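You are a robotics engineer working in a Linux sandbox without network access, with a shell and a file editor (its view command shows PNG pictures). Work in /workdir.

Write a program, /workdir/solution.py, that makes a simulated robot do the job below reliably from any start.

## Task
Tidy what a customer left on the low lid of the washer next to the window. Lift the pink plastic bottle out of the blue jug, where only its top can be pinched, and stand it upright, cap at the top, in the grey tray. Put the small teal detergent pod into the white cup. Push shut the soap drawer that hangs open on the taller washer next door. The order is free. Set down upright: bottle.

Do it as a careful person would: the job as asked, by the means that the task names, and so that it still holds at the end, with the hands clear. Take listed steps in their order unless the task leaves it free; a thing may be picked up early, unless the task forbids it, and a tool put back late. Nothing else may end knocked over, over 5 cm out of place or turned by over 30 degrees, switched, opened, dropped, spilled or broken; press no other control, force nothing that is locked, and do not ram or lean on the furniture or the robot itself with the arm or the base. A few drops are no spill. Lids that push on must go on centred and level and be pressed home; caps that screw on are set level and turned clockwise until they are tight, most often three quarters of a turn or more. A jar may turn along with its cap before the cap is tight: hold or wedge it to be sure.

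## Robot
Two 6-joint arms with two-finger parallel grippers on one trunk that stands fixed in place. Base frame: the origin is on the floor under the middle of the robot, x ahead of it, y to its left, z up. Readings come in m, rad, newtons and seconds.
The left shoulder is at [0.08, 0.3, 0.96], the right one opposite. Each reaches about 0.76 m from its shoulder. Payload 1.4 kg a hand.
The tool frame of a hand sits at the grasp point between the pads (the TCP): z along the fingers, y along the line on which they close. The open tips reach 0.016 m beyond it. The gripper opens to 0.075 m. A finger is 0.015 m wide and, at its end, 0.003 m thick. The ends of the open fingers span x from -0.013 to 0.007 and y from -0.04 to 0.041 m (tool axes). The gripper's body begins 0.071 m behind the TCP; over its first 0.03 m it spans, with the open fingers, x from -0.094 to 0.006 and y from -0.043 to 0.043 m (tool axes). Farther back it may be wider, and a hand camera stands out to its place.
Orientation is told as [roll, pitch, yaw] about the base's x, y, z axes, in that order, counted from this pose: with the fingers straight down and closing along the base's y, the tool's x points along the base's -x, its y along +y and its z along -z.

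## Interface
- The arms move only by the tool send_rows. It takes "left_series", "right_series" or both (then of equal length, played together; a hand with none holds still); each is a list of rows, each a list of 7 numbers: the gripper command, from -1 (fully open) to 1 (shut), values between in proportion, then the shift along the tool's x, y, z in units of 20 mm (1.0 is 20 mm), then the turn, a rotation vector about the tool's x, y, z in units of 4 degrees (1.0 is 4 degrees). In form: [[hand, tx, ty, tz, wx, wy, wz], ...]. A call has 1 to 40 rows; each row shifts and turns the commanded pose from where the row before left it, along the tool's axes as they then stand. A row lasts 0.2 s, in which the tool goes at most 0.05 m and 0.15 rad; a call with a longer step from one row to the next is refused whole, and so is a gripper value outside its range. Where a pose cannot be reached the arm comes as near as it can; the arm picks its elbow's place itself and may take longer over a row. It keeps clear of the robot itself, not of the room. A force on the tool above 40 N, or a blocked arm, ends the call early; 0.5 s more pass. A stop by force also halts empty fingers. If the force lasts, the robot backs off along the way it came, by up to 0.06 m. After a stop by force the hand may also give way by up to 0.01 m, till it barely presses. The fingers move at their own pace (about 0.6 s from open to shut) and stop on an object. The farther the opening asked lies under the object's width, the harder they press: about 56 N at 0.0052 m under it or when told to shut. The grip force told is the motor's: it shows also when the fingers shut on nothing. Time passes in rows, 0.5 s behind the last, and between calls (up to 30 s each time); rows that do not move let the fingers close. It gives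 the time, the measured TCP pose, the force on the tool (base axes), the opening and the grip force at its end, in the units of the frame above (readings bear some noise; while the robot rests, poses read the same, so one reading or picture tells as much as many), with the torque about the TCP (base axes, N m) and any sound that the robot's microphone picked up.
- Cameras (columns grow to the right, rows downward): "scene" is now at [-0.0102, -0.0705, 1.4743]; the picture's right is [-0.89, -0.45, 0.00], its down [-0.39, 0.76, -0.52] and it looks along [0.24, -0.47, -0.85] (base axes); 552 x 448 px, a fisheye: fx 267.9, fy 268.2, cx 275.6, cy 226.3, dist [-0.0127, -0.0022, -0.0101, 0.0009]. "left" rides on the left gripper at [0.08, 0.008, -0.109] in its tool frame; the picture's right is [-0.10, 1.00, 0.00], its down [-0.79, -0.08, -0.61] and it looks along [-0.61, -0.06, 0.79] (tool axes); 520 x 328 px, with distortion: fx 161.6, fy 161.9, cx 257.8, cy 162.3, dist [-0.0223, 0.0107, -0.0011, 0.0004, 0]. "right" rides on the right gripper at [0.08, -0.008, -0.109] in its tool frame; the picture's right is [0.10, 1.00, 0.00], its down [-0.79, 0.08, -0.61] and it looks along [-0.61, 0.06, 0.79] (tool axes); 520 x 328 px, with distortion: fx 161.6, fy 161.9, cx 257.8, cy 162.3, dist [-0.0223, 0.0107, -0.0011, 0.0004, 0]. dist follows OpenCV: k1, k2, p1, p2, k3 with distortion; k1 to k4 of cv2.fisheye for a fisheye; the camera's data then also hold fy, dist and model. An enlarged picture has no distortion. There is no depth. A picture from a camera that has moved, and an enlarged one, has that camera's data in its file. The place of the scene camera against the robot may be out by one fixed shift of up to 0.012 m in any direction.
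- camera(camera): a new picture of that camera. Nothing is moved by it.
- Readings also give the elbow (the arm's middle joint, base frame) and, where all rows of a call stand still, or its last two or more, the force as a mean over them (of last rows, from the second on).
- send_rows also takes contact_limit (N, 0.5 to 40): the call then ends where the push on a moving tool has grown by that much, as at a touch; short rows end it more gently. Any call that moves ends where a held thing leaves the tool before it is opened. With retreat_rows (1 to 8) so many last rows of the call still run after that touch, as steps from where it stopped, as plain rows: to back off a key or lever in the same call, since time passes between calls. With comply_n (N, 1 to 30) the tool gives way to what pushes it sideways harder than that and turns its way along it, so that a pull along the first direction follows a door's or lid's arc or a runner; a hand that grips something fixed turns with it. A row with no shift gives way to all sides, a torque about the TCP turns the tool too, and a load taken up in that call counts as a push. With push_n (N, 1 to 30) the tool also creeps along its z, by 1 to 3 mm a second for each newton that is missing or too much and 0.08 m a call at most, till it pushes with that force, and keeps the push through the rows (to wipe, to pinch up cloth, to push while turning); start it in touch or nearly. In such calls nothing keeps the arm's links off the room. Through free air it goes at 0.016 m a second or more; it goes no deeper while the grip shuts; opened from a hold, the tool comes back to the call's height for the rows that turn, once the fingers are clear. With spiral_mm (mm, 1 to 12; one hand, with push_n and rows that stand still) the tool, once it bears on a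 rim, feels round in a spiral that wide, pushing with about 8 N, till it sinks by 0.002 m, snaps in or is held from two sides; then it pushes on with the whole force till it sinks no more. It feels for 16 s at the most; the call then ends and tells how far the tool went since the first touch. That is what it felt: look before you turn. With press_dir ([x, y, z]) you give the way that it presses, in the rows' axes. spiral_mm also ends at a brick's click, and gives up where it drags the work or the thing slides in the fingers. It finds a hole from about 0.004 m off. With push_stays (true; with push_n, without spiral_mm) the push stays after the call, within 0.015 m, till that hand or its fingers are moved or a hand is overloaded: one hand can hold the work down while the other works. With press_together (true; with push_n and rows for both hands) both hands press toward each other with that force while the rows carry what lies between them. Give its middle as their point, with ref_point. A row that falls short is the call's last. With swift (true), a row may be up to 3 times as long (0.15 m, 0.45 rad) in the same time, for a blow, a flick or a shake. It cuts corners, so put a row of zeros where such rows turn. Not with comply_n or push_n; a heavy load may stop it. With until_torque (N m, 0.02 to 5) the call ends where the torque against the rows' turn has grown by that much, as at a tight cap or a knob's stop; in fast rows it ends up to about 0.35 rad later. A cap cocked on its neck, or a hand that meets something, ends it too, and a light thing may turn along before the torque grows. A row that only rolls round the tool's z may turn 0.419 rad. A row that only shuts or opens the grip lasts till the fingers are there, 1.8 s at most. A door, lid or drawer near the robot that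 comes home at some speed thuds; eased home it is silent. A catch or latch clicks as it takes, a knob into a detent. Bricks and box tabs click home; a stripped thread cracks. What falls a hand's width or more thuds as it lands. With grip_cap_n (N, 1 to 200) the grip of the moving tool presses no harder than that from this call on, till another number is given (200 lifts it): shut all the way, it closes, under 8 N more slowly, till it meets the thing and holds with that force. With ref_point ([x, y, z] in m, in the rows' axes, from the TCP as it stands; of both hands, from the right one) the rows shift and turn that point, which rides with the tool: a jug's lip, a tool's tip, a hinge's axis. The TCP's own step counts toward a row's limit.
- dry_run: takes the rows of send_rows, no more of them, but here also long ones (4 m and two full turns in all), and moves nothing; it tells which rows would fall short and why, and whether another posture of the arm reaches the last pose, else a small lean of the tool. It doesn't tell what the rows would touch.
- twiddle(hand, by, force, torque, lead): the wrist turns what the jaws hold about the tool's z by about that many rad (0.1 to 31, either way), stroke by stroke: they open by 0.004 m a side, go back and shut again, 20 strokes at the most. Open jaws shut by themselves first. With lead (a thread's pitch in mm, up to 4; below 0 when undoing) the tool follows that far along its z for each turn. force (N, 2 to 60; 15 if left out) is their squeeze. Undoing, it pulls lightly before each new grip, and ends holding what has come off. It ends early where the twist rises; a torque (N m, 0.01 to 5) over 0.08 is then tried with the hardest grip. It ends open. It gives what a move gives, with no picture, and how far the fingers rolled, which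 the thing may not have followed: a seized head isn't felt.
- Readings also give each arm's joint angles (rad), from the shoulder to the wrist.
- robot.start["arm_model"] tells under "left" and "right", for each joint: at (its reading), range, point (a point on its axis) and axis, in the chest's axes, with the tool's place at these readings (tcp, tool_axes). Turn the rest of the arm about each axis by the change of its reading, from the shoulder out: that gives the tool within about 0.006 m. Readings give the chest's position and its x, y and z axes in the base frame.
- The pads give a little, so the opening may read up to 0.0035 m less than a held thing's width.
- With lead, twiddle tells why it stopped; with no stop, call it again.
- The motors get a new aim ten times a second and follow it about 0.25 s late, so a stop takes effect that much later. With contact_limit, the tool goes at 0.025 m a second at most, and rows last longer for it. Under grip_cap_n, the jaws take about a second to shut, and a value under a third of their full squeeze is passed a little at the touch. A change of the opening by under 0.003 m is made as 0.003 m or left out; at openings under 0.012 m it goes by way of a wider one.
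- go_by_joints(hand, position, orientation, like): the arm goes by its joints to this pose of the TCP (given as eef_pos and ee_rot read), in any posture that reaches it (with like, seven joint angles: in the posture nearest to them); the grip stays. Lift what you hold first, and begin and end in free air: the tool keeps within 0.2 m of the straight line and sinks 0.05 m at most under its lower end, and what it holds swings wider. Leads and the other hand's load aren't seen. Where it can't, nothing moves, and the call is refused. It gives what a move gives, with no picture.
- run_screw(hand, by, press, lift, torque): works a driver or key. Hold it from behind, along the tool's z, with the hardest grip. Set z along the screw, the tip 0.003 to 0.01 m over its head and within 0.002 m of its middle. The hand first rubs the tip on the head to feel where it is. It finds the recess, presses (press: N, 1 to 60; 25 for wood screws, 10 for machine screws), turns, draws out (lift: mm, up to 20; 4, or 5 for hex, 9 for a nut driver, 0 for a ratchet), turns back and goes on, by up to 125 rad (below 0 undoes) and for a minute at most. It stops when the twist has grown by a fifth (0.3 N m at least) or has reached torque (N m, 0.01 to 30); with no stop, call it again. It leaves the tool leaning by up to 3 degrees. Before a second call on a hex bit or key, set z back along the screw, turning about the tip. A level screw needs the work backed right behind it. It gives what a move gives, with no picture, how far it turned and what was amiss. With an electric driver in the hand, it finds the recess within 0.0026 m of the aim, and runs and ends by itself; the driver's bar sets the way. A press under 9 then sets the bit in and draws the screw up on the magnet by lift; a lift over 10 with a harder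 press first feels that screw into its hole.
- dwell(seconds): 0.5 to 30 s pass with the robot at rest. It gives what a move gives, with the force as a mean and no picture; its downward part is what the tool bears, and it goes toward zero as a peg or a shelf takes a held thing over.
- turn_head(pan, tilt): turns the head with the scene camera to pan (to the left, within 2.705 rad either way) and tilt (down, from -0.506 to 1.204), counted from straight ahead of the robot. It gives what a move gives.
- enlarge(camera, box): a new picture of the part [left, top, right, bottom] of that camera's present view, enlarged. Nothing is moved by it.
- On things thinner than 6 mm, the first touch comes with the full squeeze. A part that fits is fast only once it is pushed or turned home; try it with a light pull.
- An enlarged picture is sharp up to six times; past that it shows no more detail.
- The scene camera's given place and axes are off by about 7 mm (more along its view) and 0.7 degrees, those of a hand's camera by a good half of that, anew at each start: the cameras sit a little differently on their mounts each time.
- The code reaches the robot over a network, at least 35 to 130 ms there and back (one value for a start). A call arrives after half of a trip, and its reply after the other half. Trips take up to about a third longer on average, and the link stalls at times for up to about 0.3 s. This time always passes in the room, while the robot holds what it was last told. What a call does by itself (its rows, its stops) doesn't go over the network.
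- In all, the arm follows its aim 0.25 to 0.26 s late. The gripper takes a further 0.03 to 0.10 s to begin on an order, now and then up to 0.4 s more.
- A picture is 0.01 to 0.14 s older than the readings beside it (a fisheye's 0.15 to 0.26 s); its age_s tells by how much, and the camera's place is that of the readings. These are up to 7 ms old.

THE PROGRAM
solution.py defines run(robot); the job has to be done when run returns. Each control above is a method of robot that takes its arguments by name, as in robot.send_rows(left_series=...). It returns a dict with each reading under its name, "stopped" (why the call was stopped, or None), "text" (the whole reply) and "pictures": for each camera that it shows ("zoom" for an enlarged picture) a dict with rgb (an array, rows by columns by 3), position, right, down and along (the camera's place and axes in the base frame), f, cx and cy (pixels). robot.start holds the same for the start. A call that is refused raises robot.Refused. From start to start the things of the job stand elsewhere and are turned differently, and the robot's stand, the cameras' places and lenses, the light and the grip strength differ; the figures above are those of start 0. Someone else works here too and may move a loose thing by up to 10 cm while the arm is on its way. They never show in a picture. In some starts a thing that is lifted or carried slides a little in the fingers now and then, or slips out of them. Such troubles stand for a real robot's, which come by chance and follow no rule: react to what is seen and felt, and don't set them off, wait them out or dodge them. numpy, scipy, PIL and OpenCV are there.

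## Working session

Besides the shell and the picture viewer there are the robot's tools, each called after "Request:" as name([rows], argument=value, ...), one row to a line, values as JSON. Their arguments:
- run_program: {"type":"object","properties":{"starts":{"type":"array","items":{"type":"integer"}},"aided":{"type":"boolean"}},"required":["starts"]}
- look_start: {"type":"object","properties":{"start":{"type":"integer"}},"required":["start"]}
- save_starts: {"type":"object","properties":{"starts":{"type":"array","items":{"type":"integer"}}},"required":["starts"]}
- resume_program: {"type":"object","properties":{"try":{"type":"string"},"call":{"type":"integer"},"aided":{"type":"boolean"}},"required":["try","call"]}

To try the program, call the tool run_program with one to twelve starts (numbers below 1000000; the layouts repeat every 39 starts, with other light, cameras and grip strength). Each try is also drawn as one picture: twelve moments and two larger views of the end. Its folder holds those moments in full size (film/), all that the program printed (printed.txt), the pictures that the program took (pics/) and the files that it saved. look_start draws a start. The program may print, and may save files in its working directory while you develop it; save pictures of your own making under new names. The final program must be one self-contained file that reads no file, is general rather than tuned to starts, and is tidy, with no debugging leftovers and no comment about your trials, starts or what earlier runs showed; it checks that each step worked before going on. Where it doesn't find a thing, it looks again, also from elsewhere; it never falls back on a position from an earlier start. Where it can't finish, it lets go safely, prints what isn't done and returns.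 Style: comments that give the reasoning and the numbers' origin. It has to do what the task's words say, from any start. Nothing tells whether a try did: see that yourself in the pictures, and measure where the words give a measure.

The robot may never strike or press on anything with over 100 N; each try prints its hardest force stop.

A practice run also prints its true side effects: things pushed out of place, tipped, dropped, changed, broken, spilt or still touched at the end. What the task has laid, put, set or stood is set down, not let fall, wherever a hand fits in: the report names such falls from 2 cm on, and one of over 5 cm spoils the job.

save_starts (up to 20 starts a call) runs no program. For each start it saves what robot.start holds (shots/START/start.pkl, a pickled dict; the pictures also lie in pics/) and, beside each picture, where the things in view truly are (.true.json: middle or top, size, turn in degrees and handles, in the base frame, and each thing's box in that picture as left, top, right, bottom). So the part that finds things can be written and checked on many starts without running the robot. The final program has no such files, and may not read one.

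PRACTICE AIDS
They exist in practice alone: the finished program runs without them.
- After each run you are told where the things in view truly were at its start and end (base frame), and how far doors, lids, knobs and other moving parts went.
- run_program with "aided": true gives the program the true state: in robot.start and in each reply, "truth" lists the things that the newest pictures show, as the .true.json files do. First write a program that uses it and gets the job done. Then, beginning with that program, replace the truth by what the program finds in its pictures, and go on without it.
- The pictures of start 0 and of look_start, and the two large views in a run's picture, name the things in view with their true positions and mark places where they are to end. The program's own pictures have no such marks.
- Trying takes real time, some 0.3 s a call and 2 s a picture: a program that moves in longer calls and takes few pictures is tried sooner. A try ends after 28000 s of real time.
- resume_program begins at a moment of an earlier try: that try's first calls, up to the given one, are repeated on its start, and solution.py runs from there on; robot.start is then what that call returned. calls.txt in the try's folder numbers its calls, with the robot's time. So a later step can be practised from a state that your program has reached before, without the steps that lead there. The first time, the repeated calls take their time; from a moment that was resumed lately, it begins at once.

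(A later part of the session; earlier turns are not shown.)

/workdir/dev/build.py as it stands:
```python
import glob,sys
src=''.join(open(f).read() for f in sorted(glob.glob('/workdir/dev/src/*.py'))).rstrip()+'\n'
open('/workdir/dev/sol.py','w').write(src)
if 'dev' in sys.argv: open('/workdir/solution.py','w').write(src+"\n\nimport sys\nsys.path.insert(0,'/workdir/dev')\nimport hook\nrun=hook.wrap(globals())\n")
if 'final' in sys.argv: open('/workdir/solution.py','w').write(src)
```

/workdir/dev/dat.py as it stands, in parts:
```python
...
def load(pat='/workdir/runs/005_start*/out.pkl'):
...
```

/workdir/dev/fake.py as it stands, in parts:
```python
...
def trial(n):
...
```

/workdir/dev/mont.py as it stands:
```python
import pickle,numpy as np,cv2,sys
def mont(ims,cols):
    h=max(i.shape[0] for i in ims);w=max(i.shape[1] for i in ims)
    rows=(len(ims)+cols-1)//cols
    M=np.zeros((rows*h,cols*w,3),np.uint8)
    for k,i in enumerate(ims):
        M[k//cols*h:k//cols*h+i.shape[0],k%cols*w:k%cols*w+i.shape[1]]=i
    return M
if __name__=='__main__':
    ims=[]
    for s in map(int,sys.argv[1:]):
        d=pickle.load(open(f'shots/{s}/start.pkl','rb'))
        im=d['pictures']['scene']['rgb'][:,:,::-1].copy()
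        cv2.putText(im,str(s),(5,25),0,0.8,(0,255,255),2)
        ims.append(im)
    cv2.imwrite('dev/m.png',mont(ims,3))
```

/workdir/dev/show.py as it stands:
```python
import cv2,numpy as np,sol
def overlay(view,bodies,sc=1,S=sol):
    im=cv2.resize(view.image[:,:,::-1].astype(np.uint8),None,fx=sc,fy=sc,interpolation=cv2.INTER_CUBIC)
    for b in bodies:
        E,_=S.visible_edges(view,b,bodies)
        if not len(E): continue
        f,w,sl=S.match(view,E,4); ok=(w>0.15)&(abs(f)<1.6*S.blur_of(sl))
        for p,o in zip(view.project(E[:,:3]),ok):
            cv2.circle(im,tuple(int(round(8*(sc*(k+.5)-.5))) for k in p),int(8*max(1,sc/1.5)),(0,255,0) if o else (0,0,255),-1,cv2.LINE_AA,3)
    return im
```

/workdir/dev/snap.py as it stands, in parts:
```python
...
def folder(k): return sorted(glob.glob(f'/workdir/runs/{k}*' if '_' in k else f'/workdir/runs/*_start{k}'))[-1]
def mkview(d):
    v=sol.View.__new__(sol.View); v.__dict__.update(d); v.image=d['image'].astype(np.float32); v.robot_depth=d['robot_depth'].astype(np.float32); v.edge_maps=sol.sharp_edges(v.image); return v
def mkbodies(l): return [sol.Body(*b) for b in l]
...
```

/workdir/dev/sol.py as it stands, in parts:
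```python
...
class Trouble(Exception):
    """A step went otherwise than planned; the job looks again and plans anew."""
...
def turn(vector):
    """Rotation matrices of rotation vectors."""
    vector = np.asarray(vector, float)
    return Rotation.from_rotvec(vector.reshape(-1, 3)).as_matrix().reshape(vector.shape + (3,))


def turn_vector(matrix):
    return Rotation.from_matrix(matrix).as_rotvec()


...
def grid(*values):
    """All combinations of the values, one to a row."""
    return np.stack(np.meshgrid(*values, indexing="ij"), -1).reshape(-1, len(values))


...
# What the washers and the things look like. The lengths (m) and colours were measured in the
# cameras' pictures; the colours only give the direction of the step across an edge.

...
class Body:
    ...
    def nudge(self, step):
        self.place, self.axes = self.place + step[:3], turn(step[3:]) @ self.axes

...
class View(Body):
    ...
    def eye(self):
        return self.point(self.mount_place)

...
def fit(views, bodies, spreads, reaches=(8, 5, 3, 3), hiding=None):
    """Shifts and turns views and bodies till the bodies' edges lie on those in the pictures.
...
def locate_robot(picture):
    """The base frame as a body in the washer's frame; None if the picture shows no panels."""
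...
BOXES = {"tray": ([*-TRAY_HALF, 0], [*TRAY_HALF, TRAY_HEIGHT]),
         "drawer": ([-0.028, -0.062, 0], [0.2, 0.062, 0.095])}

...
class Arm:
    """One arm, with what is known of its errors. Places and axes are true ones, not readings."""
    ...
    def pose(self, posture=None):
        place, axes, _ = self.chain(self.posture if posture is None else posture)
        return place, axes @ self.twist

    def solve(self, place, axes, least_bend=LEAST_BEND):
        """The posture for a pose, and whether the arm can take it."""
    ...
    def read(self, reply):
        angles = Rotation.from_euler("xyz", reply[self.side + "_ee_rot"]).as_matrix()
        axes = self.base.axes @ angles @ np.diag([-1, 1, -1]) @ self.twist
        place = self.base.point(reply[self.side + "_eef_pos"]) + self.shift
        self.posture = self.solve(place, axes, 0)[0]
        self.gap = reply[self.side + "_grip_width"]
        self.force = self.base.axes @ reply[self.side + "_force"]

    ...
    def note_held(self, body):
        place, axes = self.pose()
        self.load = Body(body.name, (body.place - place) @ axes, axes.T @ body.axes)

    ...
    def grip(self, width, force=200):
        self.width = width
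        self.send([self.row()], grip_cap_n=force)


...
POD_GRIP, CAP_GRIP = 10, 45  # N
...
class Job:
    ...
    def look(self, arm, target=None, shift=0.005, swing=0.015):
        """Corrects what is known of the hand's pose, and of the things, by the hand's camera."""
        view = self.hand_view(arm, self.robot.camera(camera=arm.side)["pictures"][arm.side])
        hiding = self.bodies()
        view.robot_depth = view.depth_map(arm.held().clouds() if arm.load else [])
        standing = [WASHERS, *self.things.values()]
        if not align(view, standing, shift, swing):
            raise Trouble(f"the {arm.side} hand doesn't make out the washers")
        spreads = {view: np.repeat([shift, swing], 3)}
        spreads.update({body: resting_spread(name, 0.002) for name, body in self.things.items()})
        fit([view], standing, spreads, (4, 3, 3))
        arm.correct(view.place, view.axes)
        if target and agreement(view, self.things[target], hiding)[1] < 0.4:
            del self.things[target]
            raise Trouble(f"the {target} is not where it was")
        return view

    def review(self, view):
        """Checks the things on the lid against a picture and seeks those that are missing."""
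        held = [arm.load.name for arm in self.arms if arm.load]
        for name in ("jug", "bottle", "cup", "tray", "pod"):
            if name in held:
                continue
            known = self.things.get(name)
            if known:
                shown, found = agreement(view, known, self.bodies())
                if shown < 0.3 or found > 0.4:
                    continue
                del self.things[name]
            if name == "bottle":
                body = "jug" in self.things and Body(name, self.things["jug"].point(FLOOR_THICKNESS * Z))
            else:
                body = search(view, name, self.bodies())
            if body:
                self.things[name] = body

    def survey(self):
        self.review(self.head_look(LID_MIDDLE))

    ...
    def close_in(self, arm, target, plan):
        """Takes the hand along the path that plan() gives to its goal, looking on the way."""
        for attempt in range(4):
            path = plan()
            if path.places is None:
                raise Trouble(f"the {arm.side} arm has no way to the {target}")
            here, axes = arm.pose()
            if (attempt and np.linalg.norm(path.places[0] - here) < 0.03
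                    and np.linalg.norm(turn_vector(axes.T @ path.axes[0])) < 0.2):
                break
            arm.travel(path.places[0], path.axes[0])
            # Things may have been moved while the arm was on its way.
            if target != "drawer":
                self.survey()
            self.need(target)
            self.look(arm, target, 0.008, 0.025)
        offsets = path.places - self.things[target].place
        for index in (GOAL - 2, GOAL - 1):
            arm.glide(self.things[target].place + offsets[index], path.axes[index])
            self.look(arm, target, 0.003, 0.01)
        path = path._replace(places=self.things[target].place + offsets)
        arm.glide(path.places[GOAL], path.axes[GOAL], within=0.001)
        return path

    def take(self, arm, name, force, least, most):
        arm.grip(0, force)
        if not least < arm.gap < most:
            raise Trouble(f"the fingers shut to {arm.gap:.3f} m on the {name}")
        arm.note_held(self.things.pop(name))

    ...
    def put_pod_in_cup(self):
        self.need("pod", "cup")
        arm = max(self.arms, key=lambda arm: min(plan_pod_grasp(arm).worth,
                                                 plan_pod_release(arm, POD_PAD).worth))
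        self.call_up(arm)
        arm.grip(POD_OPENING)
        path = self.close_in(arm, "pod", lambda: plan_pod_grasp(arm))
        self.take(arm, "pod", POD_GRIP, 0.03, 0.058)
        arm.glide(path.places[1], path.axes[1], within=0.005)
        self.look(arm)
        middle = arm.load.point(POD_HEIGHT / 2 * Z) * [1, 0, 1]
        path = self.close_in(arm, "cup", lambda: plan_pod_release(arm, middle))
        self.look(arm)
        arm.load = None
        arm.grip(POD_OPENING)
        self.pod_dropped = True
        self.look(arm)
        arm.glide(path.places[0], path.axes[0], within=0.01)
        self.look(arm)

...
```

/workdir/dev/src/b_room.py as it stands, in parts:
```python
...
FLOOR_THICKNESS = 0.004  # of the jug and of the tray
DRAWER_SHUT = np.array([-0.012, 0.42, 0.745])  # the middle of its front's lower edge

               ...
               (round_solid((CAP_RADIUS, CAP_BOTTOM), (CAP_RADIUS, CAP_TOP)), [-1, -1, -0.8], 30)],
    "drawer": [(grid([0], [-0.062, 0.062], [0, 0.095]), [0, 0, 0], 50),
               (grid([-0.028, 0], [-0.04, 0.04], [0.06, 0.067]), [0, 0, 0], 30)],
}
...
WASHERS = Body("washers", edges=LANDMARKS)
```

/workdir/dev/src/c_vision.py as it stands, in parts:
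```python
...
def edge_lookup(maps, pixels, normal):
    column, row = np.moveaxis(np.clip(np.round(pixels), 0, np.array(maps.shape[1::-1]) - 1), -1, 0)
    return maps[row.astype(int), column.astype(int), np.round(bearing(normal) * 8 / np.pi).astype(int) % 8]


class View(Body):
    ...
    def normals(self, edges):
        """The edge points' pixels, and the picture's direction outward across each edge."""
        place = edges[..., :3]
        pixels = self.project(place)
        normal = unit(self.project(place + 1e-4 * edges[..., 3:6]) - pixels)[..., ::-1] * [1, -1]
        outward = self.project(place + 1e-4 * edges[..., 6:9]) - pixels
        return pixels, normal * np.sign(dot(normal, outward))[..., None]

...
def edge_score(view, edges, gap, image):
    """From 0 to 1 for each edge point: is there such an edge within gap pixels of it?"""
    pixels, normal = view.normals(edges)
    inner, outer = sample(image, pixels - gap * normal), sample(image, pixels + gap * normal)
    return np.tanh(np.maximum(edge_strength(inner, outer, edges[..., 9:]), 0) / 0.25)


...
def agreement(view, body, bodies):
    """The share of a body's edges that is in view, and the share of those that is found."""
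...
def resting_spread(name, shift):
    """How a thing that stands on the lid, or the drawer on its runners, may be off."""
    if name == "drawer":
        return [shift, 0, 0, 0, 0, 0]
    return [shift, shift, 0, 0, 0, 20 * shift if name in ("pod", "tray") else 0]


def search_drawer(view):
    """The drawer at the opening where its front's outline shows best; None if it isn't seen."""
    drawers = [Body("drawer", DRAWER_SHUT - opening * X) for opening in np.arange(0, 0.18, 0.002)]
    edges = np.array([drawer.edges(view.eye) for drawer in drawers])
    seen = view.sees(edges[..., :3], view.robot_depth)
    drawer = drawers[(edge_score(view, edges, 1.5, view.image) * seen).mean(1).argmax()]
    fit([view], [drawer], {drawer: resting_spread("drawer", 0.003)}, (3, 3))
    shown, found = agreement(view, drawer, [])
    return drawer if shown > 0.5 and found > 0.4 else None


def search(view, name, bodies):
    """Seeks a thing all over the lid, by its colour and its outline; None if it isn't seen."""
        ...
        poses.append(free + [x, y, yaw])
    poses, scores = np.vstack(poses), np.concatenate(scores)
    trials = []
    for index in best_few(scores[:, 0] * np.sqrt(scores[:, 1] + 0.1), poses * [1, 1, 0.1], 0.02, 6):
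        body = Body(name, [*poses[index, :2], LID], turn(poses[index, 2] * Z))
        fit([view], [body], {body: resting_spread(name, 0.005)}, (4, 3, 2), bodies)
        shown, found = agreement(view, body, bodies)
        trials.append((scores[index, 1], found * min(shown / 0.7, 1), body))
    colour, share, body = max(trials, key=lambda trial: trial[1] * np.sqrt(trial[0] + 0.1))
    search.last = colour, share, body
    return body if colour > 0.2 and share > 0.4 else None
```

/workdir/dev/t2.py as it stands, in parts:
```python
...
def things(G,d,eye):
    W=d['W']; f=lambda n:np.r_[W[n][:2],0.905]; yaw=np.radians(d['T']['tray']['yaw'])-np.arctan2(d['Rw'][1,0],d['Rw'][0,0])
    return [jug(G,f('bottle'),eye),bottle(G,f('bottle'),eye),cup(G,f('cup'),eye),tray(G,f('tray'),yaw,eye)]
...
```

```bash
cd /workdir/dev; python - <<'EOF'
import pickle
c=pickle.load(open('../runs/008_start25/calls.pkl','rb'))['calls']
for n,k,r in c[24:28]:
    print(n,{a:b for a,b in k.items() if 'series' not in a},[x for x in r if not x.startswith(('left_','right_'))]); print('   ',[l[:300] for l in r['text'].split('\n') if not l.startswith(('left_','right_','truth','chest'))], r['stopped'], r.get('left_force'))
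def sub(p,*pairs):
    s=open(p).read()
    for a,b in zip(pairs[::2],pairs[1::2]):
        assert a in s,a
        s=s.replace(a,b)
    open(p,'w').write(s)
sub('src/b_room.py','[-0.012, 0.42, 0.745]','[-0.022, 0.426, 0.756]',
'grid([0], [-0.062, 0.062], [0, 0.095])','grid([0, 0.014], [-0.062, 0.062], [0, 0.095])',
'grid([-0.028, 0], [-0.04, 0.04], [0.06, 0.067])','grid([-0.019, 0], [-0.039, 0.039], [0.051, 0.057])')
sub('src/d_arm.py','[-0.028, -0.062, 0]','[-0.019, -0.062, 0]',
'''        self.force =''','''        self.squeeze = reply[self.side + "_finger_force"]
        self.force =''')
sub('src/c_vision.py','''    colour, share, body = max(trials, key=lambda trial: trial[1] * np.sqrt(trial[0] + 0.1))
    search.last = colour, share, body
    return body if colour > 0.2 and share > 0.4 else None
''','''    colour, share, body = max(trials, key=lambda trial: trial[1] * np.sqrt(trial[0] + 0.1))
    search.last = colour, share, body
    return body if share * np.sqrt(colour + 0.1) > (0.62 if name == "tray" else 0.45) else None
''','''(edge_score(view, edges, 1.5, view.image) * seen)''','''(edge_lookup(view.edge_maps, *view.normals(edges)) * seen)''')
sub('src/f_job.py','''        standing = [WASHERS, *self.things.values()]
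''','''        standing = [WASHERS, *(body if name == target else copy.copy(body)
                               for name, body in self.things.items())]
''','''{body: resting_spread(name, 0.002) for name, body in self.things.items()}''','''{body: resting_spread(body.name, 0.002) for body in standing[1:]}''',
'''                if shown < 0.3 or found > 0.4:
                    continue
                del self.things[name]
''','''                if shown < 0.3 or found > 0.65:
                    continue
''','''        self.take(arm, "pod", POD_GRIP, 0.03, 0.058)
''','''        arm.grip(0.028, 8)
        if arm.squeeze < 1:
            raise Trouble("the fingers missed the pod")
        arm.note_held(self.things.pop("pod"))
''','''        self.survey()
        return "pod" not in''','''        self.things.pop("pod", None)
        self.survey()
        return "pod" not in''')
EOF
python build.py dev; OMP_NUM_THREADS=1 python -W ignore - <<'EOF'
import sol,snap
from sol import *
S=snap.load('008_start25')
for i in(1,8):
    v=snap.mkview(S[i]['view']); d=search_drawer(v); print(DRAWER_SHUT[0]-d.place[0],agreement(v,d,[]))
EOF
```

```text
send_rows {} ['stopped', 'text', 'time', "left joints allow a turn about the tool's z of", 'chest position', 'chest axes', 'head pan, tilt', 'truth']
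    ['time: 52.0', "left joints allow a turn about the tool's z of: [2.094, -1.92]", 'head pan, tilt: [0.419, 0.789]'] None [-5.3, 0.7, 3.7]
send_rows {} ['stopped', 'text', 'time', "left joints allow a turn about the tool's z of", 'chest position', 'chest axes', 'head pan, tilt', 'truth']
    ['time: 52.7', "left joints allow a turn about the tool's z of: [2.094, -1.92]", 'head pan, tilt: [0.419, 0.789]'] None [-2.1, -0.2, 3.8]
send_rows {'contact_limit': 28} ['stopped', 'text', 'time', "left joints allow a turn about the tool's z of", 'chest position', 'chest axes', 'head pan, tilt', 'heard', 'stopped in row 11 (left hand)', 'truth']
    ['time: 55.6', "left joints allow a turn about the tool's z of: [2.094, -1.92]", 'head pan, tilt: [0.419, 0.789]', 'heard: click', "stopped in row 11 (left hand): the force on the tool changed by as much as was asked; the commanded pose now lies on the row's line, as far along as the tool got"] stopped in row 11 (left hand): the force on the tool changed by as much as was asked; the commanded pose now lies on the row's line, as far along as the tool got [-1.3, 0.0, 0.8]
send_rows {} ['stopped', 'text', 'time', "left joints allow a turn about the tool's z of", 'chest position', 'chest axes', 'head pan, tilt', 'truth']
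    ['time: 57.3', "left joints allow a turn about the tool's z of: [2.094, -1.92]", 'head pan, tilt: [0.419, 0.789]'] None [2.3, 0.4, 0.1]
0.10023595972092442 (1.0, np.float32(0.81710976))
-0.0002461422595006202 (1.0, np.float32(0.8604828))
```

Request:
run_program(starts=[25], aided=true)

```text
start 25: the program ran to its end; ended at 144 s after 100 calls; force stops 0; side effects: none; picture: runs/010_start25/film.png
truly, at the start (base frame, m): opened softener bottle middle [0.688, -0.18, 1.008], turned -94.0 degrees; counter catch tray middle [0.686, 0.03, 0.935], turned 105.0 degrees; detergent pod middle [0.595, -0.234, 0.914], turned 18.0 degrees; dosing cup middle [0.687, -0.292, 0.948], turned 58.0 degrees; washer 3 soap drawer middle [0.543, 0.255, 0.794], slid to 0.1 (shut 0.0, open 0.15); washer 3 stop key middle [0.602, 0.379, 0.934], slid to -0.0 (shut 0.0, open 0.003); washer 3 start key middle [0.605, 0.429, 0.934], slid to -0.0 (shut 0.0, open 0.003); washer 4 soap drawer middle [0.597, -0.44, 0.794], slid to 0.0 (shut 0.0, open 0.15); wringer drip jug middle [0.688, -0.18, 0.97], turned -94.0 degrees; washer 3 rinse key middle [0.612, 0.554, 0.927], slid to -0.0 (shut 0.0, open 0.003); washer 3 quick key middle [0.614, 0.588, 0.927], slid to -0.0 (shut 0.0, open 0.003); washer 3 cold key middle [0.62, 0.587, 0.959], slid to -0.0 (shut 0.0, open 0.003); washer 4 door middle [0.566, -0.167, 0.572], turned to 0.0 degrees (shut 0.0, open 92.0); lid middle [0.688, -0.18, 1.099], turned -94.0 degrees; washer 3 gentle key middle [0.617, 0.622, 0.927], slid to -0.0 (shut 0.0, open 0.003); washer 3 door middle [0.611, 0.522, 0.572], turned to 0.0 degrees (shut 0.0, open 112.0)
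truly, at the end (base frame, m): opened softener bottle middle [0.688, -0.18, 1.008], turned -94.0 degrees; counter catch tray middle [0.686, 0.03, 0.935], turned 105.0 degrees; detergent pod middle [0.683, -0.298, 0.93]; dosing cup middle [0.684, -0.295, 0.948], turned 59.0 degrees; washer 3 soap drawer middle [0.642, 0.249, 0.794], slid to -0.0 (shut 0.0, open 0.15); lid middle [0.688, -0.18, 1.099], turned -94.0 degrees; wringer drip jug middle [0.688, -0.18, 0.97], turned -94.0 degrees; washer 4 stop key middle [0.855, -0.189, 0.971], slid to -0.0 (shut 0.0, open 0.003); washer 4 start key middle [0.859, -0.139, 0.971], slid to -0.0 (shut 0.0, open 0.003); washer 4 rinse key middle [0.866, -0.014, 0.964], slid to -0.0 (shut 0.0, open 0.003); washer 4 cold key middle [0.873, 0.02, 0.996], slid to -0.0 (shut 0.0, open 0.003); washer 4 quick key middle [0.868, 0.02, 0.964], slid to -0.0 (shut 0.0, open 0.003); washer 4 vault lock middle [0.873, -0.432, 0.967], turned to 0.0 degrees (shut 0.0, open 90.0); washer 4 warm key middle [0.875, 0.054, 0.996], slid to -0.0 (shut 0.0, open 0.003); washer 4 gentle key middle [0.87, 0.054, 0.964], slid to -0.0 (shut 0.0, open 0.003); washer 3 start key middle [0.605, 0.429, 0.934], slid to -0.0 (shut 0.0, open 0.003)
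truly, parts that move: washer 3 soap drawer slides from 0 (shut) to 150 (open) mm: 100 at the start, -0 to 100 on the way, -0 at the end; washer 3 stop key slides from 0 (shut) to 3 (open) mm: -0 at the start, -0 to -0 on the way, -0 at the end; washer 3 start key slides from 0 (shut) to 3 (open) mm: -0 at the start, -0 to -0 on the way, -0 at the end; washer 4 soap drawer slides from 0 (shut) to 150 (open) mm: 0 at the start, 0 to 0 on the way, 0 at the end; washer 3 rinse key slides from 0 (shut) to 3 (open) mm: -0 at the start, -0 to -0 on the way, -0 at the end; washer 3 quick key slides from 0 (shut) to 3 (open) mm: -0 at the start, -0 to -0 on the way, -0 at the end; washer 3 cold key slides from 0 (shut) to 3 (open) mm: -0 at the start, -0 to -0 on the way, -0 at the end; washer 4 door turns from 0 (shut) to 92 (open) degrees: 0 at the start, 0 to 0 on the way, 0 at the end
drawer done
pod done
the bottle is not where it was
```

```bash
cd /workdir; sed -n '/put_pod_in_cup/,$p' runs/010_start25/log.txt | cut -c1-200
```

```text
 42   72.9 == put_pod_in_cup
 43   74.7   grip right n1 at [-0.274 -0.255  1.012] p41 b1.97 err  lead [-4  0 -2] F [ 0.  0. -0.] gap 0.075 0.1
 44   78.4   travel right n1 at [-0.131 -0.047  1.06 ] p43 b1.46 err [-0.9  0.4 -0.1] lead [1 0 0] F [-4. -1. -3.] gap 0.075 0.0
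 45   78.4 lens right [ 0.0029  0.0016 -0.004 ]
 46   78.4 look right () shift [  6.1 -16.4 -14.3] d [  6.1 -16.4 -14.3] twist [ 1.1  5.3 -2.5] tcp [-0.1248 -0.0637  1.0456]
 46   78.4 #11 right jug 77/97 e[-1  2  0]; bott 37/72 e[-1  2  1]; cup 54/73 e[ 0  2 -1]; tray 66/84 e[0 4 0]; draw 100/57 open -0; pod 100/79 e[-1  2  0]; wash 75/92
 47   81.0   grip right n1 at [-0.125 -0.063  1.046] p38 b1.46 err  lead [ 1 -1  0] F [-3. -1. -3.] gap 0.0639 0.0
 49   84.0   travel right n2 at [ 0.004 -0.076  0.994] p42 b1.20 err [2.2 0.  1.3] lead [ 0 -3 -3] F [-6. -1. -2.] gap 0.0639 0.1
 50   84.0 #12 head jug 80/86 e[-1  2  0]; bott 34/88 e[-1  2  1]; tray 100/87 e[0 4 0]; draw 56/74 open -0; pod 80/94 e[-1  2  0]; wash 49/94
 51   84.0 look right ('pod', 0.008, 0.025) shift [  7.1 -11.4 -17.5] d [ 1.   5.  -3.2] twist [-0.1  5.4 -1.5] tcp [ 0.005  -0.071   0.9912]
 51   84.0 #13 right jug 82/98 e[-1  2  0]; bott 17/47 e[-1  2  1]; cup 65/75 e[ 0  2 -1]; tray 80/83 e[0 4 0]; draw 100/58 open -0; pod 100/100 e[0 2 0]; wash 63/88
 53   87.5   travel right n2 at [-0.024 -0.086  0.991] p39 b1.28 err [ 0.2  0.1 -2.6] lead [-3 -4  3] F [5. 0. 1.] gap 0.0639 0.0
 54   87.5 #14 head jug 85/96 e[-1  2  0]; bott 34/88 e[-1  2  1]; tray 100/85 e[0 4 0]; draw 56/72 open -0; pod 65/96 e[0 2 0]; wash 50/96
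 55   87.5 look right ('pod', 0.008, 0.025) shift [  5.9 -11.1 -16.9] d [-1.2  0.3  0.6] twist [-0.2  5.3 -1.6] tcp [-0.0248 -0.0857  0.9911]
 55   87.5 #15 right jug 97/96 e[-1  2  0]; bott 16/41 e[-1  2  1]; cup 41/73 e[ 0  2 -1]; tray 70/87 e[0 4 0]; draw 100/52 open -0; pod 100/92 e[0 3 0]; wash 67/91
 57   92.0   glide right n2 at [ 0.01  -0.071  0.948] p39 b1.25 err [0.  0.8 0.1] lead [ 3 -1 -2] F [-8. -2. -2.] gap 0.0639 0.0
 58   92.0 look right ('pod', 0.003, 0.01) shift [  6.6 -14.4 -16. ] d [ 0.7 -3.4  0.9] twist [ 0.2  5.3 -1.6] tcp [ 0.0111 -0.0743  0.9486]
 58   92.0 #16 right jug 40/87 e[-1  2  0]; cup 28/83 e[ 0  2 -1]; tray 66/80 e[0 4 0]; draw 100/53 open -0; pod 100/86 e[-2  2  0]; wash 59/93
 62   96.3   glide right n4 at [ 0.023 -0.067  0.93 ] p39 b1.23 err [0.9 0.  0.4] lead [-4 -1 -5] F [-0.  0.  1.] gap 0.0639 0.1
 63   96.3 look right ('pod', 0.003, 0.01) shift [  7.3 -14.2 -16.7] d [ 0.7  0.2 -0.7] twist [ 0.2  5.5 -1.6] tcp [ 0.0234 -0.0669  0.9298]
 63   96.3 #17 right jug 30/89 e[-1  2  0]; cup 24/85 e[ 0  2 -1]; tray 61/98 e[0 4 0]; draw 100/53 open -0; pod 100/74 e[-2  1  0]; wash 54/89
 70  103.0   glide right n7 at [ 0.028 -0.065  0.923] p39 b1.23 err [ 1.3 -0.  -0.1] lead [-5 -2 -4] F [ 6. -0.  2.] gap 0.0639 0.0
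 71  106.5    text: stopped in row 1 (right hand): the held thing left the tool; the commanded pose is now the measured one
 71  106.5   grip right n1 at [ 0.029 -0.065  0.923] p40 b1.23 err  lead [0 0 0] F [ 1. -1. -0.] gap 0.0276 2.8
 73  109.5   glide right n2 at [-0.009 -0.08   0.967] p39 b1.29 err [-2.2 -0.2 -1.8] lead [ 0 -2  8] F [-1.  0. -1.] gap 0.0276 2.5
 74  109.5 look right () shift [  6.4 -11.9 -17.1] d [-0.8  2.3 -0.4] twist [-0.   5.5 -1.6] tcp [-0.0099 -0.0773  0.9664]
 74  109.5 #18 right jug 12/76 e[-1  2  0]; cup 72/75 e[ 0  2 -1]; tray 89/76 e[0 4 0]; draw 100/57 open -0; wash 65/90
 77  115.2   travel right n3 at [ 0.103 -0.118  1.048] p50 b0.58 err [ 1.5 -0.8 -1.5] lead [ 2 -3 -4] F [ 3. -0.  2.] gap 0.0276 2.2
 78  115.2 #19 head jug 83/93 e[-1  2  0]; bott 34/85 e[-1  2  1]; cup 85/81 e[ 0  2 -1]; tray 100/87 e[0 4 0]; draw 56/73 open -0; pod 45/78 e[2 2 3]; wash 45/95
 79  115.2 look right ('cup', 0.008, 0.025) shift [  2.2 -12.3 -21.3] d [-4.3 -0.5 -4.2] twist [ 0.8  5.6 -2.5] tcp [ 0.0987 -0.1183  1.0437]
 79  115.2 #20 right jug 83/88 e[-1  2  0]; bott 39/81 e[-1  2  1]; cup 100/84 e[ 0  2 -1]; tray 38/91 e[0 4 0]; wash 16/99
 80  117.9   glide right n1 at [ 0.117 -0.116  1.023] p50 b0.51 err [-0.  -0.5 -0.6] lead [ 2 -3 -4] F [-2.  1.  0.] gap 0.0276 2.4
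 81  117.9 look right ('cup', 0.003, 0.01) shift [ -0.4 -13.6 -22.3] d [-2.5 -1.2 -1.1] twist [ 1.   5.6 -2.2] tcp [ 0.114  -0.1171  1.0223]
 81  117.9 #21 right jug 100/90 e[-1  2  0]; bott 34/78 e[-1  2  1]; cup 94/75 e[ 0  2 -1]; tray 29/89 e[0 4 0]; wash 10/97
 83  120.3   glide right n2 at [ 0.123 -0.115  1.013] p50 b0.49 err [ 0.4  0.1 -1.1] lead [ 1 -2  0] F [-13.   0.  -5.] gap 0.0276 2.1
 84  120.3 look right ('cup', 0.003, 0.01) shift [ -2.  -13.5 -22.3] d [-1.7  0.   0.1] twist [ 1.4  5.6 -1.9] tcp [ 0.1209 -0.1147  1.013 ]
 84  120.3 #22 right jug 100/88 e[-1  2  0]; bott 33/90 e[-1  2  1]; cup 81/82 e[-1  3 -1]; tray 25/73 e[0 4 0]; wash 8/92
 86  122.8   glide right n2 at [ 0.124 -0.113  1.011] p50 b0.46 err [-0.2  0.8  0.5] lead [ 2 -4 -4] F [-15.   0.  -6.] gap 0.0276 1.9
 87  122.8 look right () shift [ -2.5 -14.1 -22.1] d [-0.4 -0.6  0.2] twist [ 1.2  5.6 -2. ] tcp [ 0.1233 -0.1138  1.0108]
 87  122.8 #23 right jug 100/90 e[-1  2  0]; bott 31/87 e[-1  2  1]; cup 80/79 e[-1  3 -1]; tray 27/67 e[0 4 0]; wash 8/100
 88  124.7   grip right n1 at [ 0.124 -0.114  1.011] p50 b0.44 err  lead [ 1 -4 -4] F [-8. -0. -3.] gap 0.0636 0.1
 89  124.7 look right () shift [ -3.3 -12.8 -21.8] d [-0.9  1.3  0.3] twist [ 1.7  5.8 -1.7] tcp [ 0.1228 -0.1123  1.0116]
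 89  124.7 #24 right jug 92/87 e[-1  2  0]; bott 22/83 e[-1  2  1]; cup 100/69 e[ 2  6 -1]; tray 26/82 e[0 4 0]; wash 11/100
 91  128.2   glide right n2 at [ 0.101 -0.117  1.052] p50 b0.45 err [-0.3 -1.5  2.6] lead [-2 -2 11] F [-1.  0. -2.] gap 0.0636 0.1
 92  128.2 look right () shift [ -0.7 -13.  -22.3] d [ 2.6 -0.2 -0.5] twist [ 1.1  6.  -2. ] tcp [ 0.1033 -0.1176  1.0515]
 92  128.2 #25 right jug 78/90 e[-1  2  0]; bott 28/81 e[-1  2  1]; cup 94/55 e[ 2  6 -1]; tray 35/88 e[0 4 0]; wash 20/97
 93  134.2   travel right n1 at [-0.26  -0.206  0.989] p39 b2.06 err [-0.8  3.   1. ] lead [ 1 -3 -1] F [ 1. -1.  1.] gap 0.0636 0.0
 94  134.2 #26 head jug 85/96 e[-1  2  0]; bott 34/86 e[-1  2  1]; cup 100/86 e[-1  2 -1]; tray 100/88 e[0 4 0]; draw 56/77 open -0; wash 50/96
 95  134.2 #27 head jug 85/95 e[-1  2  0]; bott 34/88 e[-1  2  1]; cup 100/88 e[-1  2 -1]; tray 100/87 e[0 4 0]; draw 56/76 open -0; wash 50/96
 95  134.2 == move_bottle
 96  137.3   grip right n1 at [-0.26  -0.207  0.99 ] p40 b2.06 err  lead [ 1 -3 -2] F [ 1. -0.  2.] gap 0.0594 0.1
 98  143.4   travel right n2 at [ 0.038 -0.024  1.09 ] p94 b1.74 err [-0.9 -0.6  1.7] lead [2 3 1] F [-3. -1.  1.] gap 0.0594 0.1
 99  143.4 #28 head jug 57/94 e[-1  2  0]; bott 27/75 e[-1  2  1]; tray 100/88 e[0 4 0]; draw 56/74 open -0; wash 45/94
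100  143.4 look right ('bottle', 0.008, 0.025) shift [  5.6 -13.2 -27.8] d [ 6.3 -0.2 -5.6] twist [ 3.   6.9 -1.6] tcp [ 0.0444 -0.0247  1.0842]
100  143.4 #29 right jug 47/56 e[-1  2  0]; cup 8/33 e[-1  2 -1]; tray 31/67 e[0 4 0]; wash 16/69
100  143.4 !! Trouble('the bottle is not where it was')
```

```bash
cd /workdir/dev; python snap.py 3 1.05 010_start25:18r,20,23,24r,26r,28,29r,29,19
```

```text
(no output)
```

View /workdir/dev/m.png

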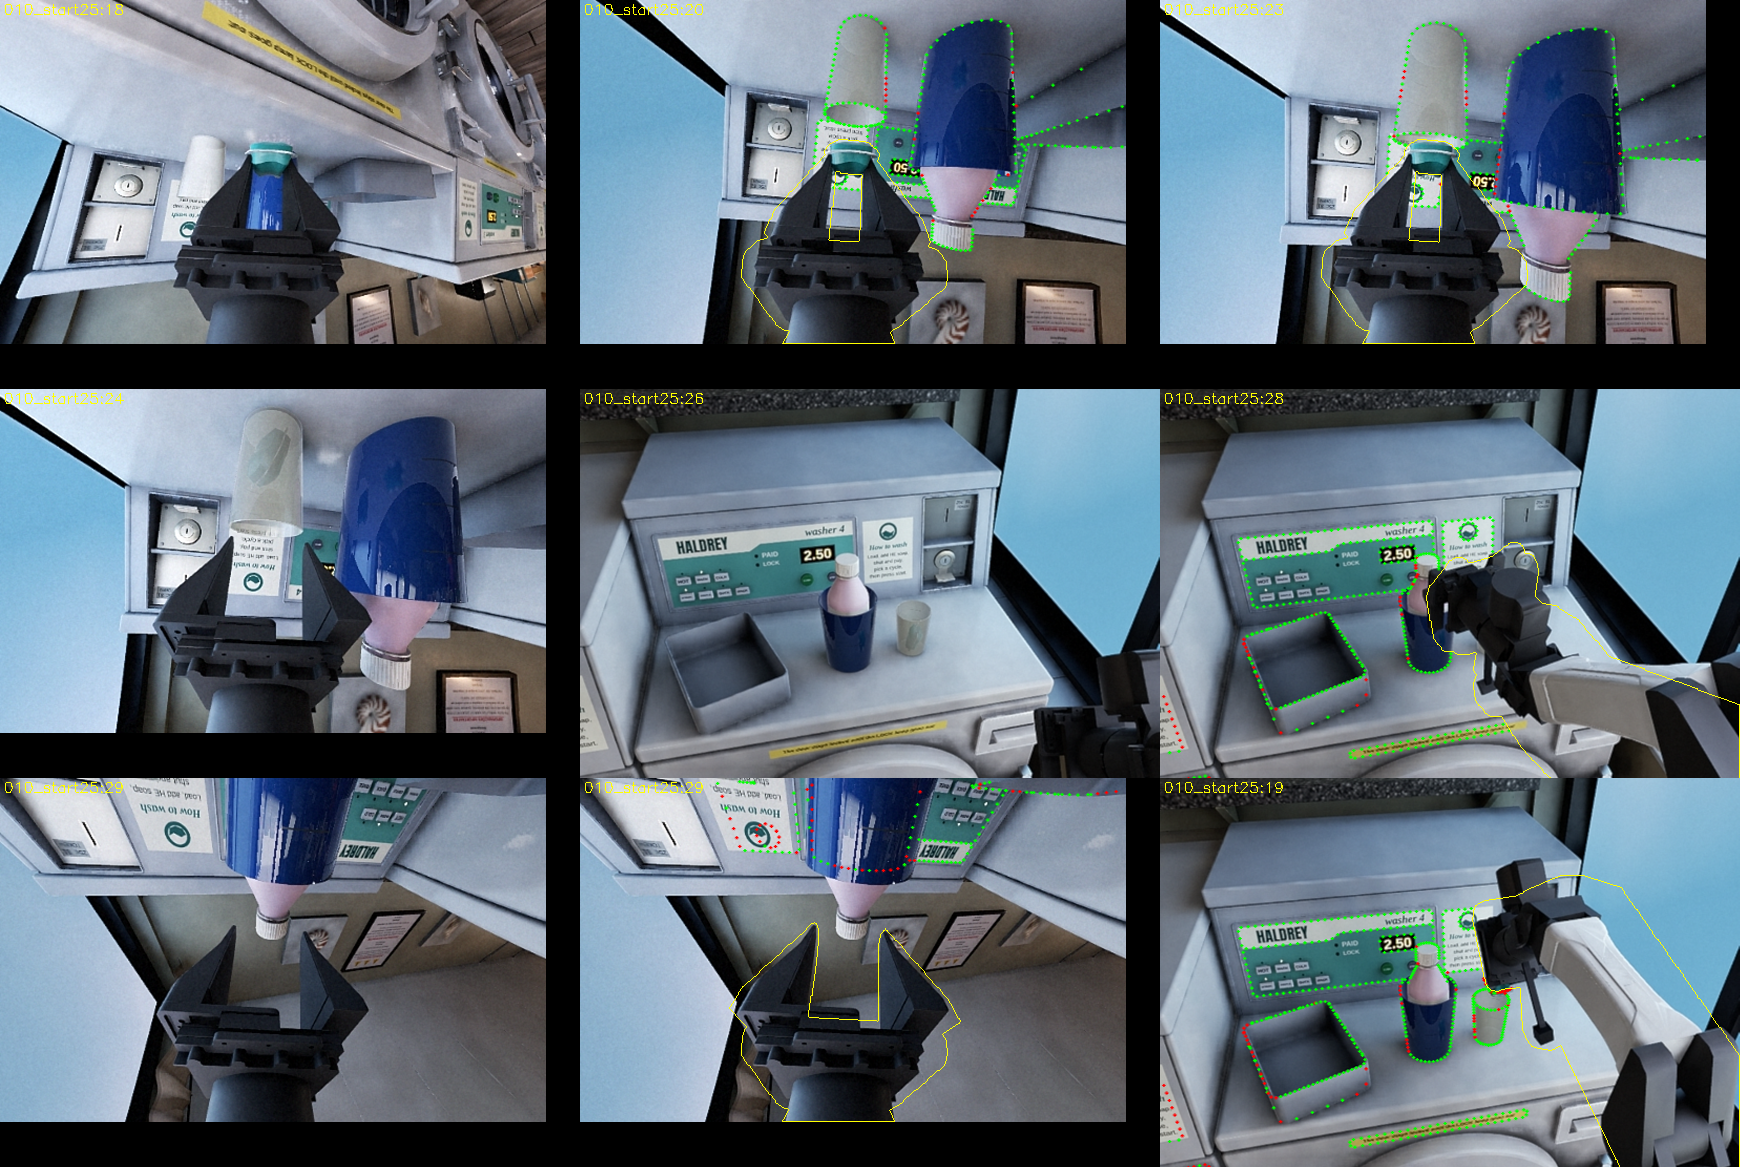

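```bash
cd /workdir/dev; cat > u9.py <<'EOF'
import sys,copy,cv2,time,numpy as np,sol,snap
from sol import *
np.set_printoptions(precision=1,suppress=True,linewidth=200)
S=snap.load('010_start25'); s=S[29]; v0=snap.mkview(s['view']); v0.place,v0.axes=s['pre']['place'],s['pre']['axes']; B=[WASHERS]+snap.mkbodies(s['pre']['bodies'])
rng=np.random.default_rng(0); res=[]
for k in range(60):
    v=copy.copy(v0); v.nudge(np.r_[rng.normal(0,0.008,3),rng.normal(0,0.03,3)]*(k>0))
    fit([v],B,{v:np.repeat([0.015,0.05],3)},(16,12,8,6,4,3))
    sh=np.array([agreement(v,b,B) for b in B]); res.append((sh[:,0]@sh[:,1]/sh[:,0].sum(),k,v,sh))
for q,k,v,sh in sorted(res,key=lambda r:-r[0])[:8]+[res[0]]: print(k,round(q,2),1e3*(v.place-v0.place),np.degrees(turn_vector(v0.axes.T@v.axes)),1e3*(v.eye-v0.eye),[(b.name[:3],*np.round(100*x).astype(int).tolist()) for b,x in zip(B,sh) if x[0]>0])
from show import overlay
from mont import mont
cv2.imwrite('m.png',mont([overlay(v0,B,1.4),overlay(max(res,key=lambda r:r[0])[2],B,1.4)],2))
EOF
OMP_NUM_THREADS=1 python -W ignore u9.py
```

```text
24 0.89 [26.3  2.3 -9.2] [-0.2 -0.7 -0.2] [ 27.5   2.  -10.4] [('was', 16, 97), ('jug', 48, 91), ('bot', 31, 90), ('cup', 2, 98), ('tra', 30, 79)]
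46 0.89 [26.3  2.3 -9.2] [-0.1 -0.7 -0.2] [ 27.5   2.1 -10.4] [('was', 16, 97), ('jug', 48, 91), ('bot', 31, 90), ('cup', 2, 98), ('tra', 30, 79)]
58 0.89 [26.4  2.3 -9.1] [-0.1 -0.7 -0.2] [ 27.5   2.1 -10.4] [('was', 16, 97), ('jug', 48, 91), ('bot', 31, 90), ('cup', 2, 98), ('tra', 30, 79)]
4 0.89 [26.3  2.3 -9.3] [-0.2 -0.7 -0.1] [ 27.5   2.  -10.6] [('was', 16, 97), ('jug', 48, 91), ('bot', 31, 90), ('cup', 2, 98), ('tra', 30, 79)]
29 0.89 [26.3  2.3 -9.2] [-0.1 -0.7 -0.2] [ 27.5   2.1 -10.5] [('was', 16, 97), ('jug', 48, 91), ('bot', 31, 90), ('cup', 2, 98), ('tra', 30, 79)]
59 0.89 [26.4  2.3 -9.1] [-0.2 -0.7 -0.2] [ 27.6   2.  -10.3] [('was', 16, 97), ('jug', 48, 91), ('bot', 31, 90), ('cup', 1, 100), ('tra', 30, 79)]
1 0.89 [26.4  2.3 -9.1] [-0.1 -0.7 -0.2] [ 27.6   2.1 -10.3] [('was', 16, 97), ('jug', 48, 91), ('bot', 31, 90), ('cup', 1, 100), ('tra', 30, 79)]
57 0.89 [26.4  2.3 -9.1] [-0.2 -0.7 -0.2] [ 27.6   2.1 -10.3] [('was', 16, 97), ('jug', 48, 91), ('bot', 31, 90), ('cup', 1, 100), ('tra', 30, 79)]
0 0.48 [5.  0.2 5.1] [ 1.7  2.  -1. ] [1.2 1.5 9.1] [('was', 17, 62), ('jug', 42, 43), ('bot', 35, 32), ('tra', 28, 69)]
```

View /workdir/dev/m.png

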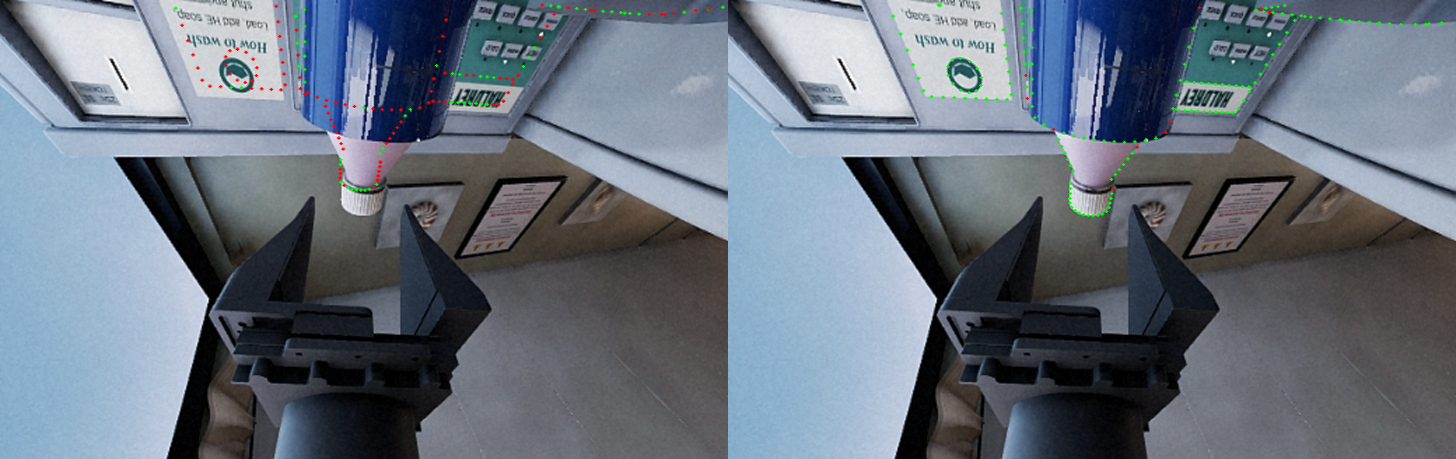

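```bash
cd /workdir/dev; cat > u10.py <<'EOF'
import sys,copy,pickle,numpy as np,sol,snap
from sol import *
np.set_printoptions(precision=1,suppress=True,linewidth=200)
key='010_start25'
S=snap.load(key); C=pickle.load(open(snap.folder(key)+'/calls.pkl','rb'))
base=locate_robot(C['start']['pictures']['scene'])
class R: start=C['start']
for side in('left','right'):
    arm=Arm(R,side,base,{}); D=[]
    for i,s in enumerate(S):
        if s['tag']!=side: continue
        r=[c[2] for c in C['calls'][:s['call']] if side+'_eef_pos' in c[2]][-1]; arm.read(r)
        p,A=s['view']['place'],s['view']['axes']
        if i==29: p=s['pre']['place']+[.0263,.0023,-.0092]; A=s['pre']['axes']@turn(np.radians([-.2,-.7,-.2]))
        D.append((i,arm.posture.copy(),p,A))
    def err(x,q,p,A):
        a,B=arm.pose(q+x[:6]); return np.r_[p-a-x[6:],turn_vector(A@B.T)]
    M=np.eye(9); M[3,1:3]=1
    P=M@np.diag(np.square([.02,.02,.02,.05,.03,.03,.005,.005,.004]))@M.T; x=np.zeros(9); last=None
    for i,q,p,A in D:
        if last is not None: P=P+M@np.diag(np.square([.004,.004,.004,.008,.008,.008,0,0,0]))@M.T*min(1,0.1+np.linalg.norm(q-last))
        e=err(x,q,p,A); J=np.array([(e-err(x+1e-5*d,q,p,A))/1e-5 for d in np.eye(9)]).T
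        K=P@J.T@np.linalg.inv(J@P@J.T+np.diag(np.repeat([.001,.003],3)**2)); x=x+K@e; P=P-K@J@P; last=q
        print(side,i,np.degrees(q).round(0),'pred',1e3*e[:3],np.degrees(e[3:]),'post',1e3*err(x,q,p,A)[:3],'x',np.degrees(np.linalg.solve(M,x)[:6]),1e3*x[6:])
EOF
OMP_NUM_THREADS=1 python -W ignore u10.py
```

```text
left 3 [-36.  21.  56. 137.  -0.   0.] pred [  1.1 -13.7   7.3] [-1.6 -2.4 -2.3] post [ 0.3 -0.  -0.3] x [-0.9 -0.2 -0.1 -2.6 -1.   1. ] [-1.1 -0.3 -0.9]
left 4 [ -7.  10. 147. 118.   5.  -3.] pred [-7.4 -2.9  3.5] [ 0.3 -0.  -0.3] post [-0.2 -0.5  0.5] x [-0.5 -0.6  1.1 -3.5 -1.5  1.6] [-3.2 -4.5  3. ]
left 5 [ -7.  18. 139. 118.   5.  -3.] pred [-1.6  3.4  0.8] [0.  0.3 0.2] post [-0.5  1.2  0.9] x [-0.4 -0.5  1.2 -3.5 -1.5  1.6] [-3.7 -3.7  4.2]
left 6 [ -8.  20. 136. 118.   6.  -4.] pred [-1.   0.4  0.5] [ 0.1  0.3 -0.2] post [-0.3  0.3  0.7] x [-0.4 -0.5  1.3 -3.3 -1.5  1.7] [-3.4 -3.4  4.6]
left 7 [ -7.  30. 131. 111.   5.  -3.] pred [0.6 0.7 0.1] [0.  0.1 0.1] post [0.4 0.1 0.1] x [-0.3 -0.6  1.3 -3.2 -1.5  1.6] [-3.1 -3.5  4.5]
right 11 [ 12.  -3.  84. 137.  -0.  -0.] pred [  6.1 -16.4 -14.3] [-3.9  4.5  1.1] post [ 1.2 -0.1 -0.5] x [-1.   2.  -0.4  3.7 -0.5 -3.2] [11.2 -3.9  3.9]
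right 13 [  3.  21.  69. 134.  12.  -9.] pred [3.5 5.8 1.3] [-0.   0.2  0.3] post [1.2 0.7 0.1] x [ 0.2  1.6 -0.7  4.4 -1.  -2.5] [16.6 -7.3  1.5]
right 15 [  2.  17.  73. 137.  11. -11.] pred [ 0.6  0.9 -0.9] [-0.  0.  0.] post [ 0.3  0.4 -0.3] x [ 0.2  1.6 -0.7  4.4 -1.1 -2.5] [16.8 -7.4  1.3]
right 16 [  4.  25.  72. 137.  10.  -9.] pred [ 1.8 -2.7  1.8] [-0.   0.  -0.3] post [ 0.7 -0.8  0.6] x [-0.1  1.4 -0.8  4.7 -1.1 -2.6] [18.  -6.2  0.2]
right 17 [  5.  29.  71. 137.  10.  -9.] pred [ 1.6 -0.4  0.3] [-0.   0.2 -0. ] post [ 1.1 -0.1  0.3] x [-0.2  1.2 -1.   5.  -1.  -2.6] [19.  -5.6 -1.2]
right 18 [  3.  21.  74. 137.  11. -10.] pred [-0.   1.8 -1. ] [0.  0.1 0.2] post [ 0.3  0.6 -0.3] x [-0.1  1.3 -0.9  5.1 -0.9 -2.7] [19.2 -5.3 -1.2]
right 20 [  1.  40.  33. 125.  -0.   2.] pred [-5.3 -0.3  0.9] [0.3 0.2 0.1] post [-1.3 -0.2  0. ] x [-0.3  1.2 -1.9  6.4 -0.6 -2.6] [17.6 -4.7 -4.4]
right 21 [  0.  45.  29. 125.   1.   2.] pred [-3.6 -1.4 -0.6] [ 0.1 -0.  -0.2] post [-1.8 -0.4 -0.3] x [-0.4  1.5 -2.6  7.  -0.6 -2.5] [16.  -4.7 -5.6]
right 22 [  0.  47.  28. 124.   1.   2.] pred [-3.5 -0.3  0. ] [ 0.1 -0.2 -0.5] post [-2.3  0.2 -0.2] x [-0.3  1.6 -3.2  7.3 -0.9 -2.3] [14.5 -5.  -6.4]
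right 23 [  0.  48.  26. 124.   2.   2.] pred [-2.6 -0.3  0.1] [ 0.  -0.1 -0. ] post [-1.7 -0.2 -0.1] x [-0.3  1.8 -3.5  7.6 -0.9 -2.3] [13.7 -5.2 -6.8]
right 24 [  0.  48.  25. 125.   2.   2.] pred [-2.4  1.1  0.2] [-0.1  0.1 -0.5] post [-1.5  0.9  0.1] x [-0.2  1.8 -3.7  7.8 -1.2 -2. ] [13.3 -5.5 -7.1]
right 25 [ -0.  43.  26. 124.   2.   1.] pred [ 1.   0.5 -0.4] [-0.   0.1  0.4] post [ 0.8 -0.1  0. ] x [-0.2  1.8 -3.6  7.7 -1.  -2.2] [13.3 -5.5 -6.6]
right 29 [ 10.  14. 100.  80.   2.   2.] pred [ 1.2 -1.3 -4.8] [ 0.  -0.6  0.4] post [ 0.3 -0.6 -1.8] x [-0.3  1.8 -3.1  7.  -0.6 -2.3] [15.1 -5.8 -9.2]
```

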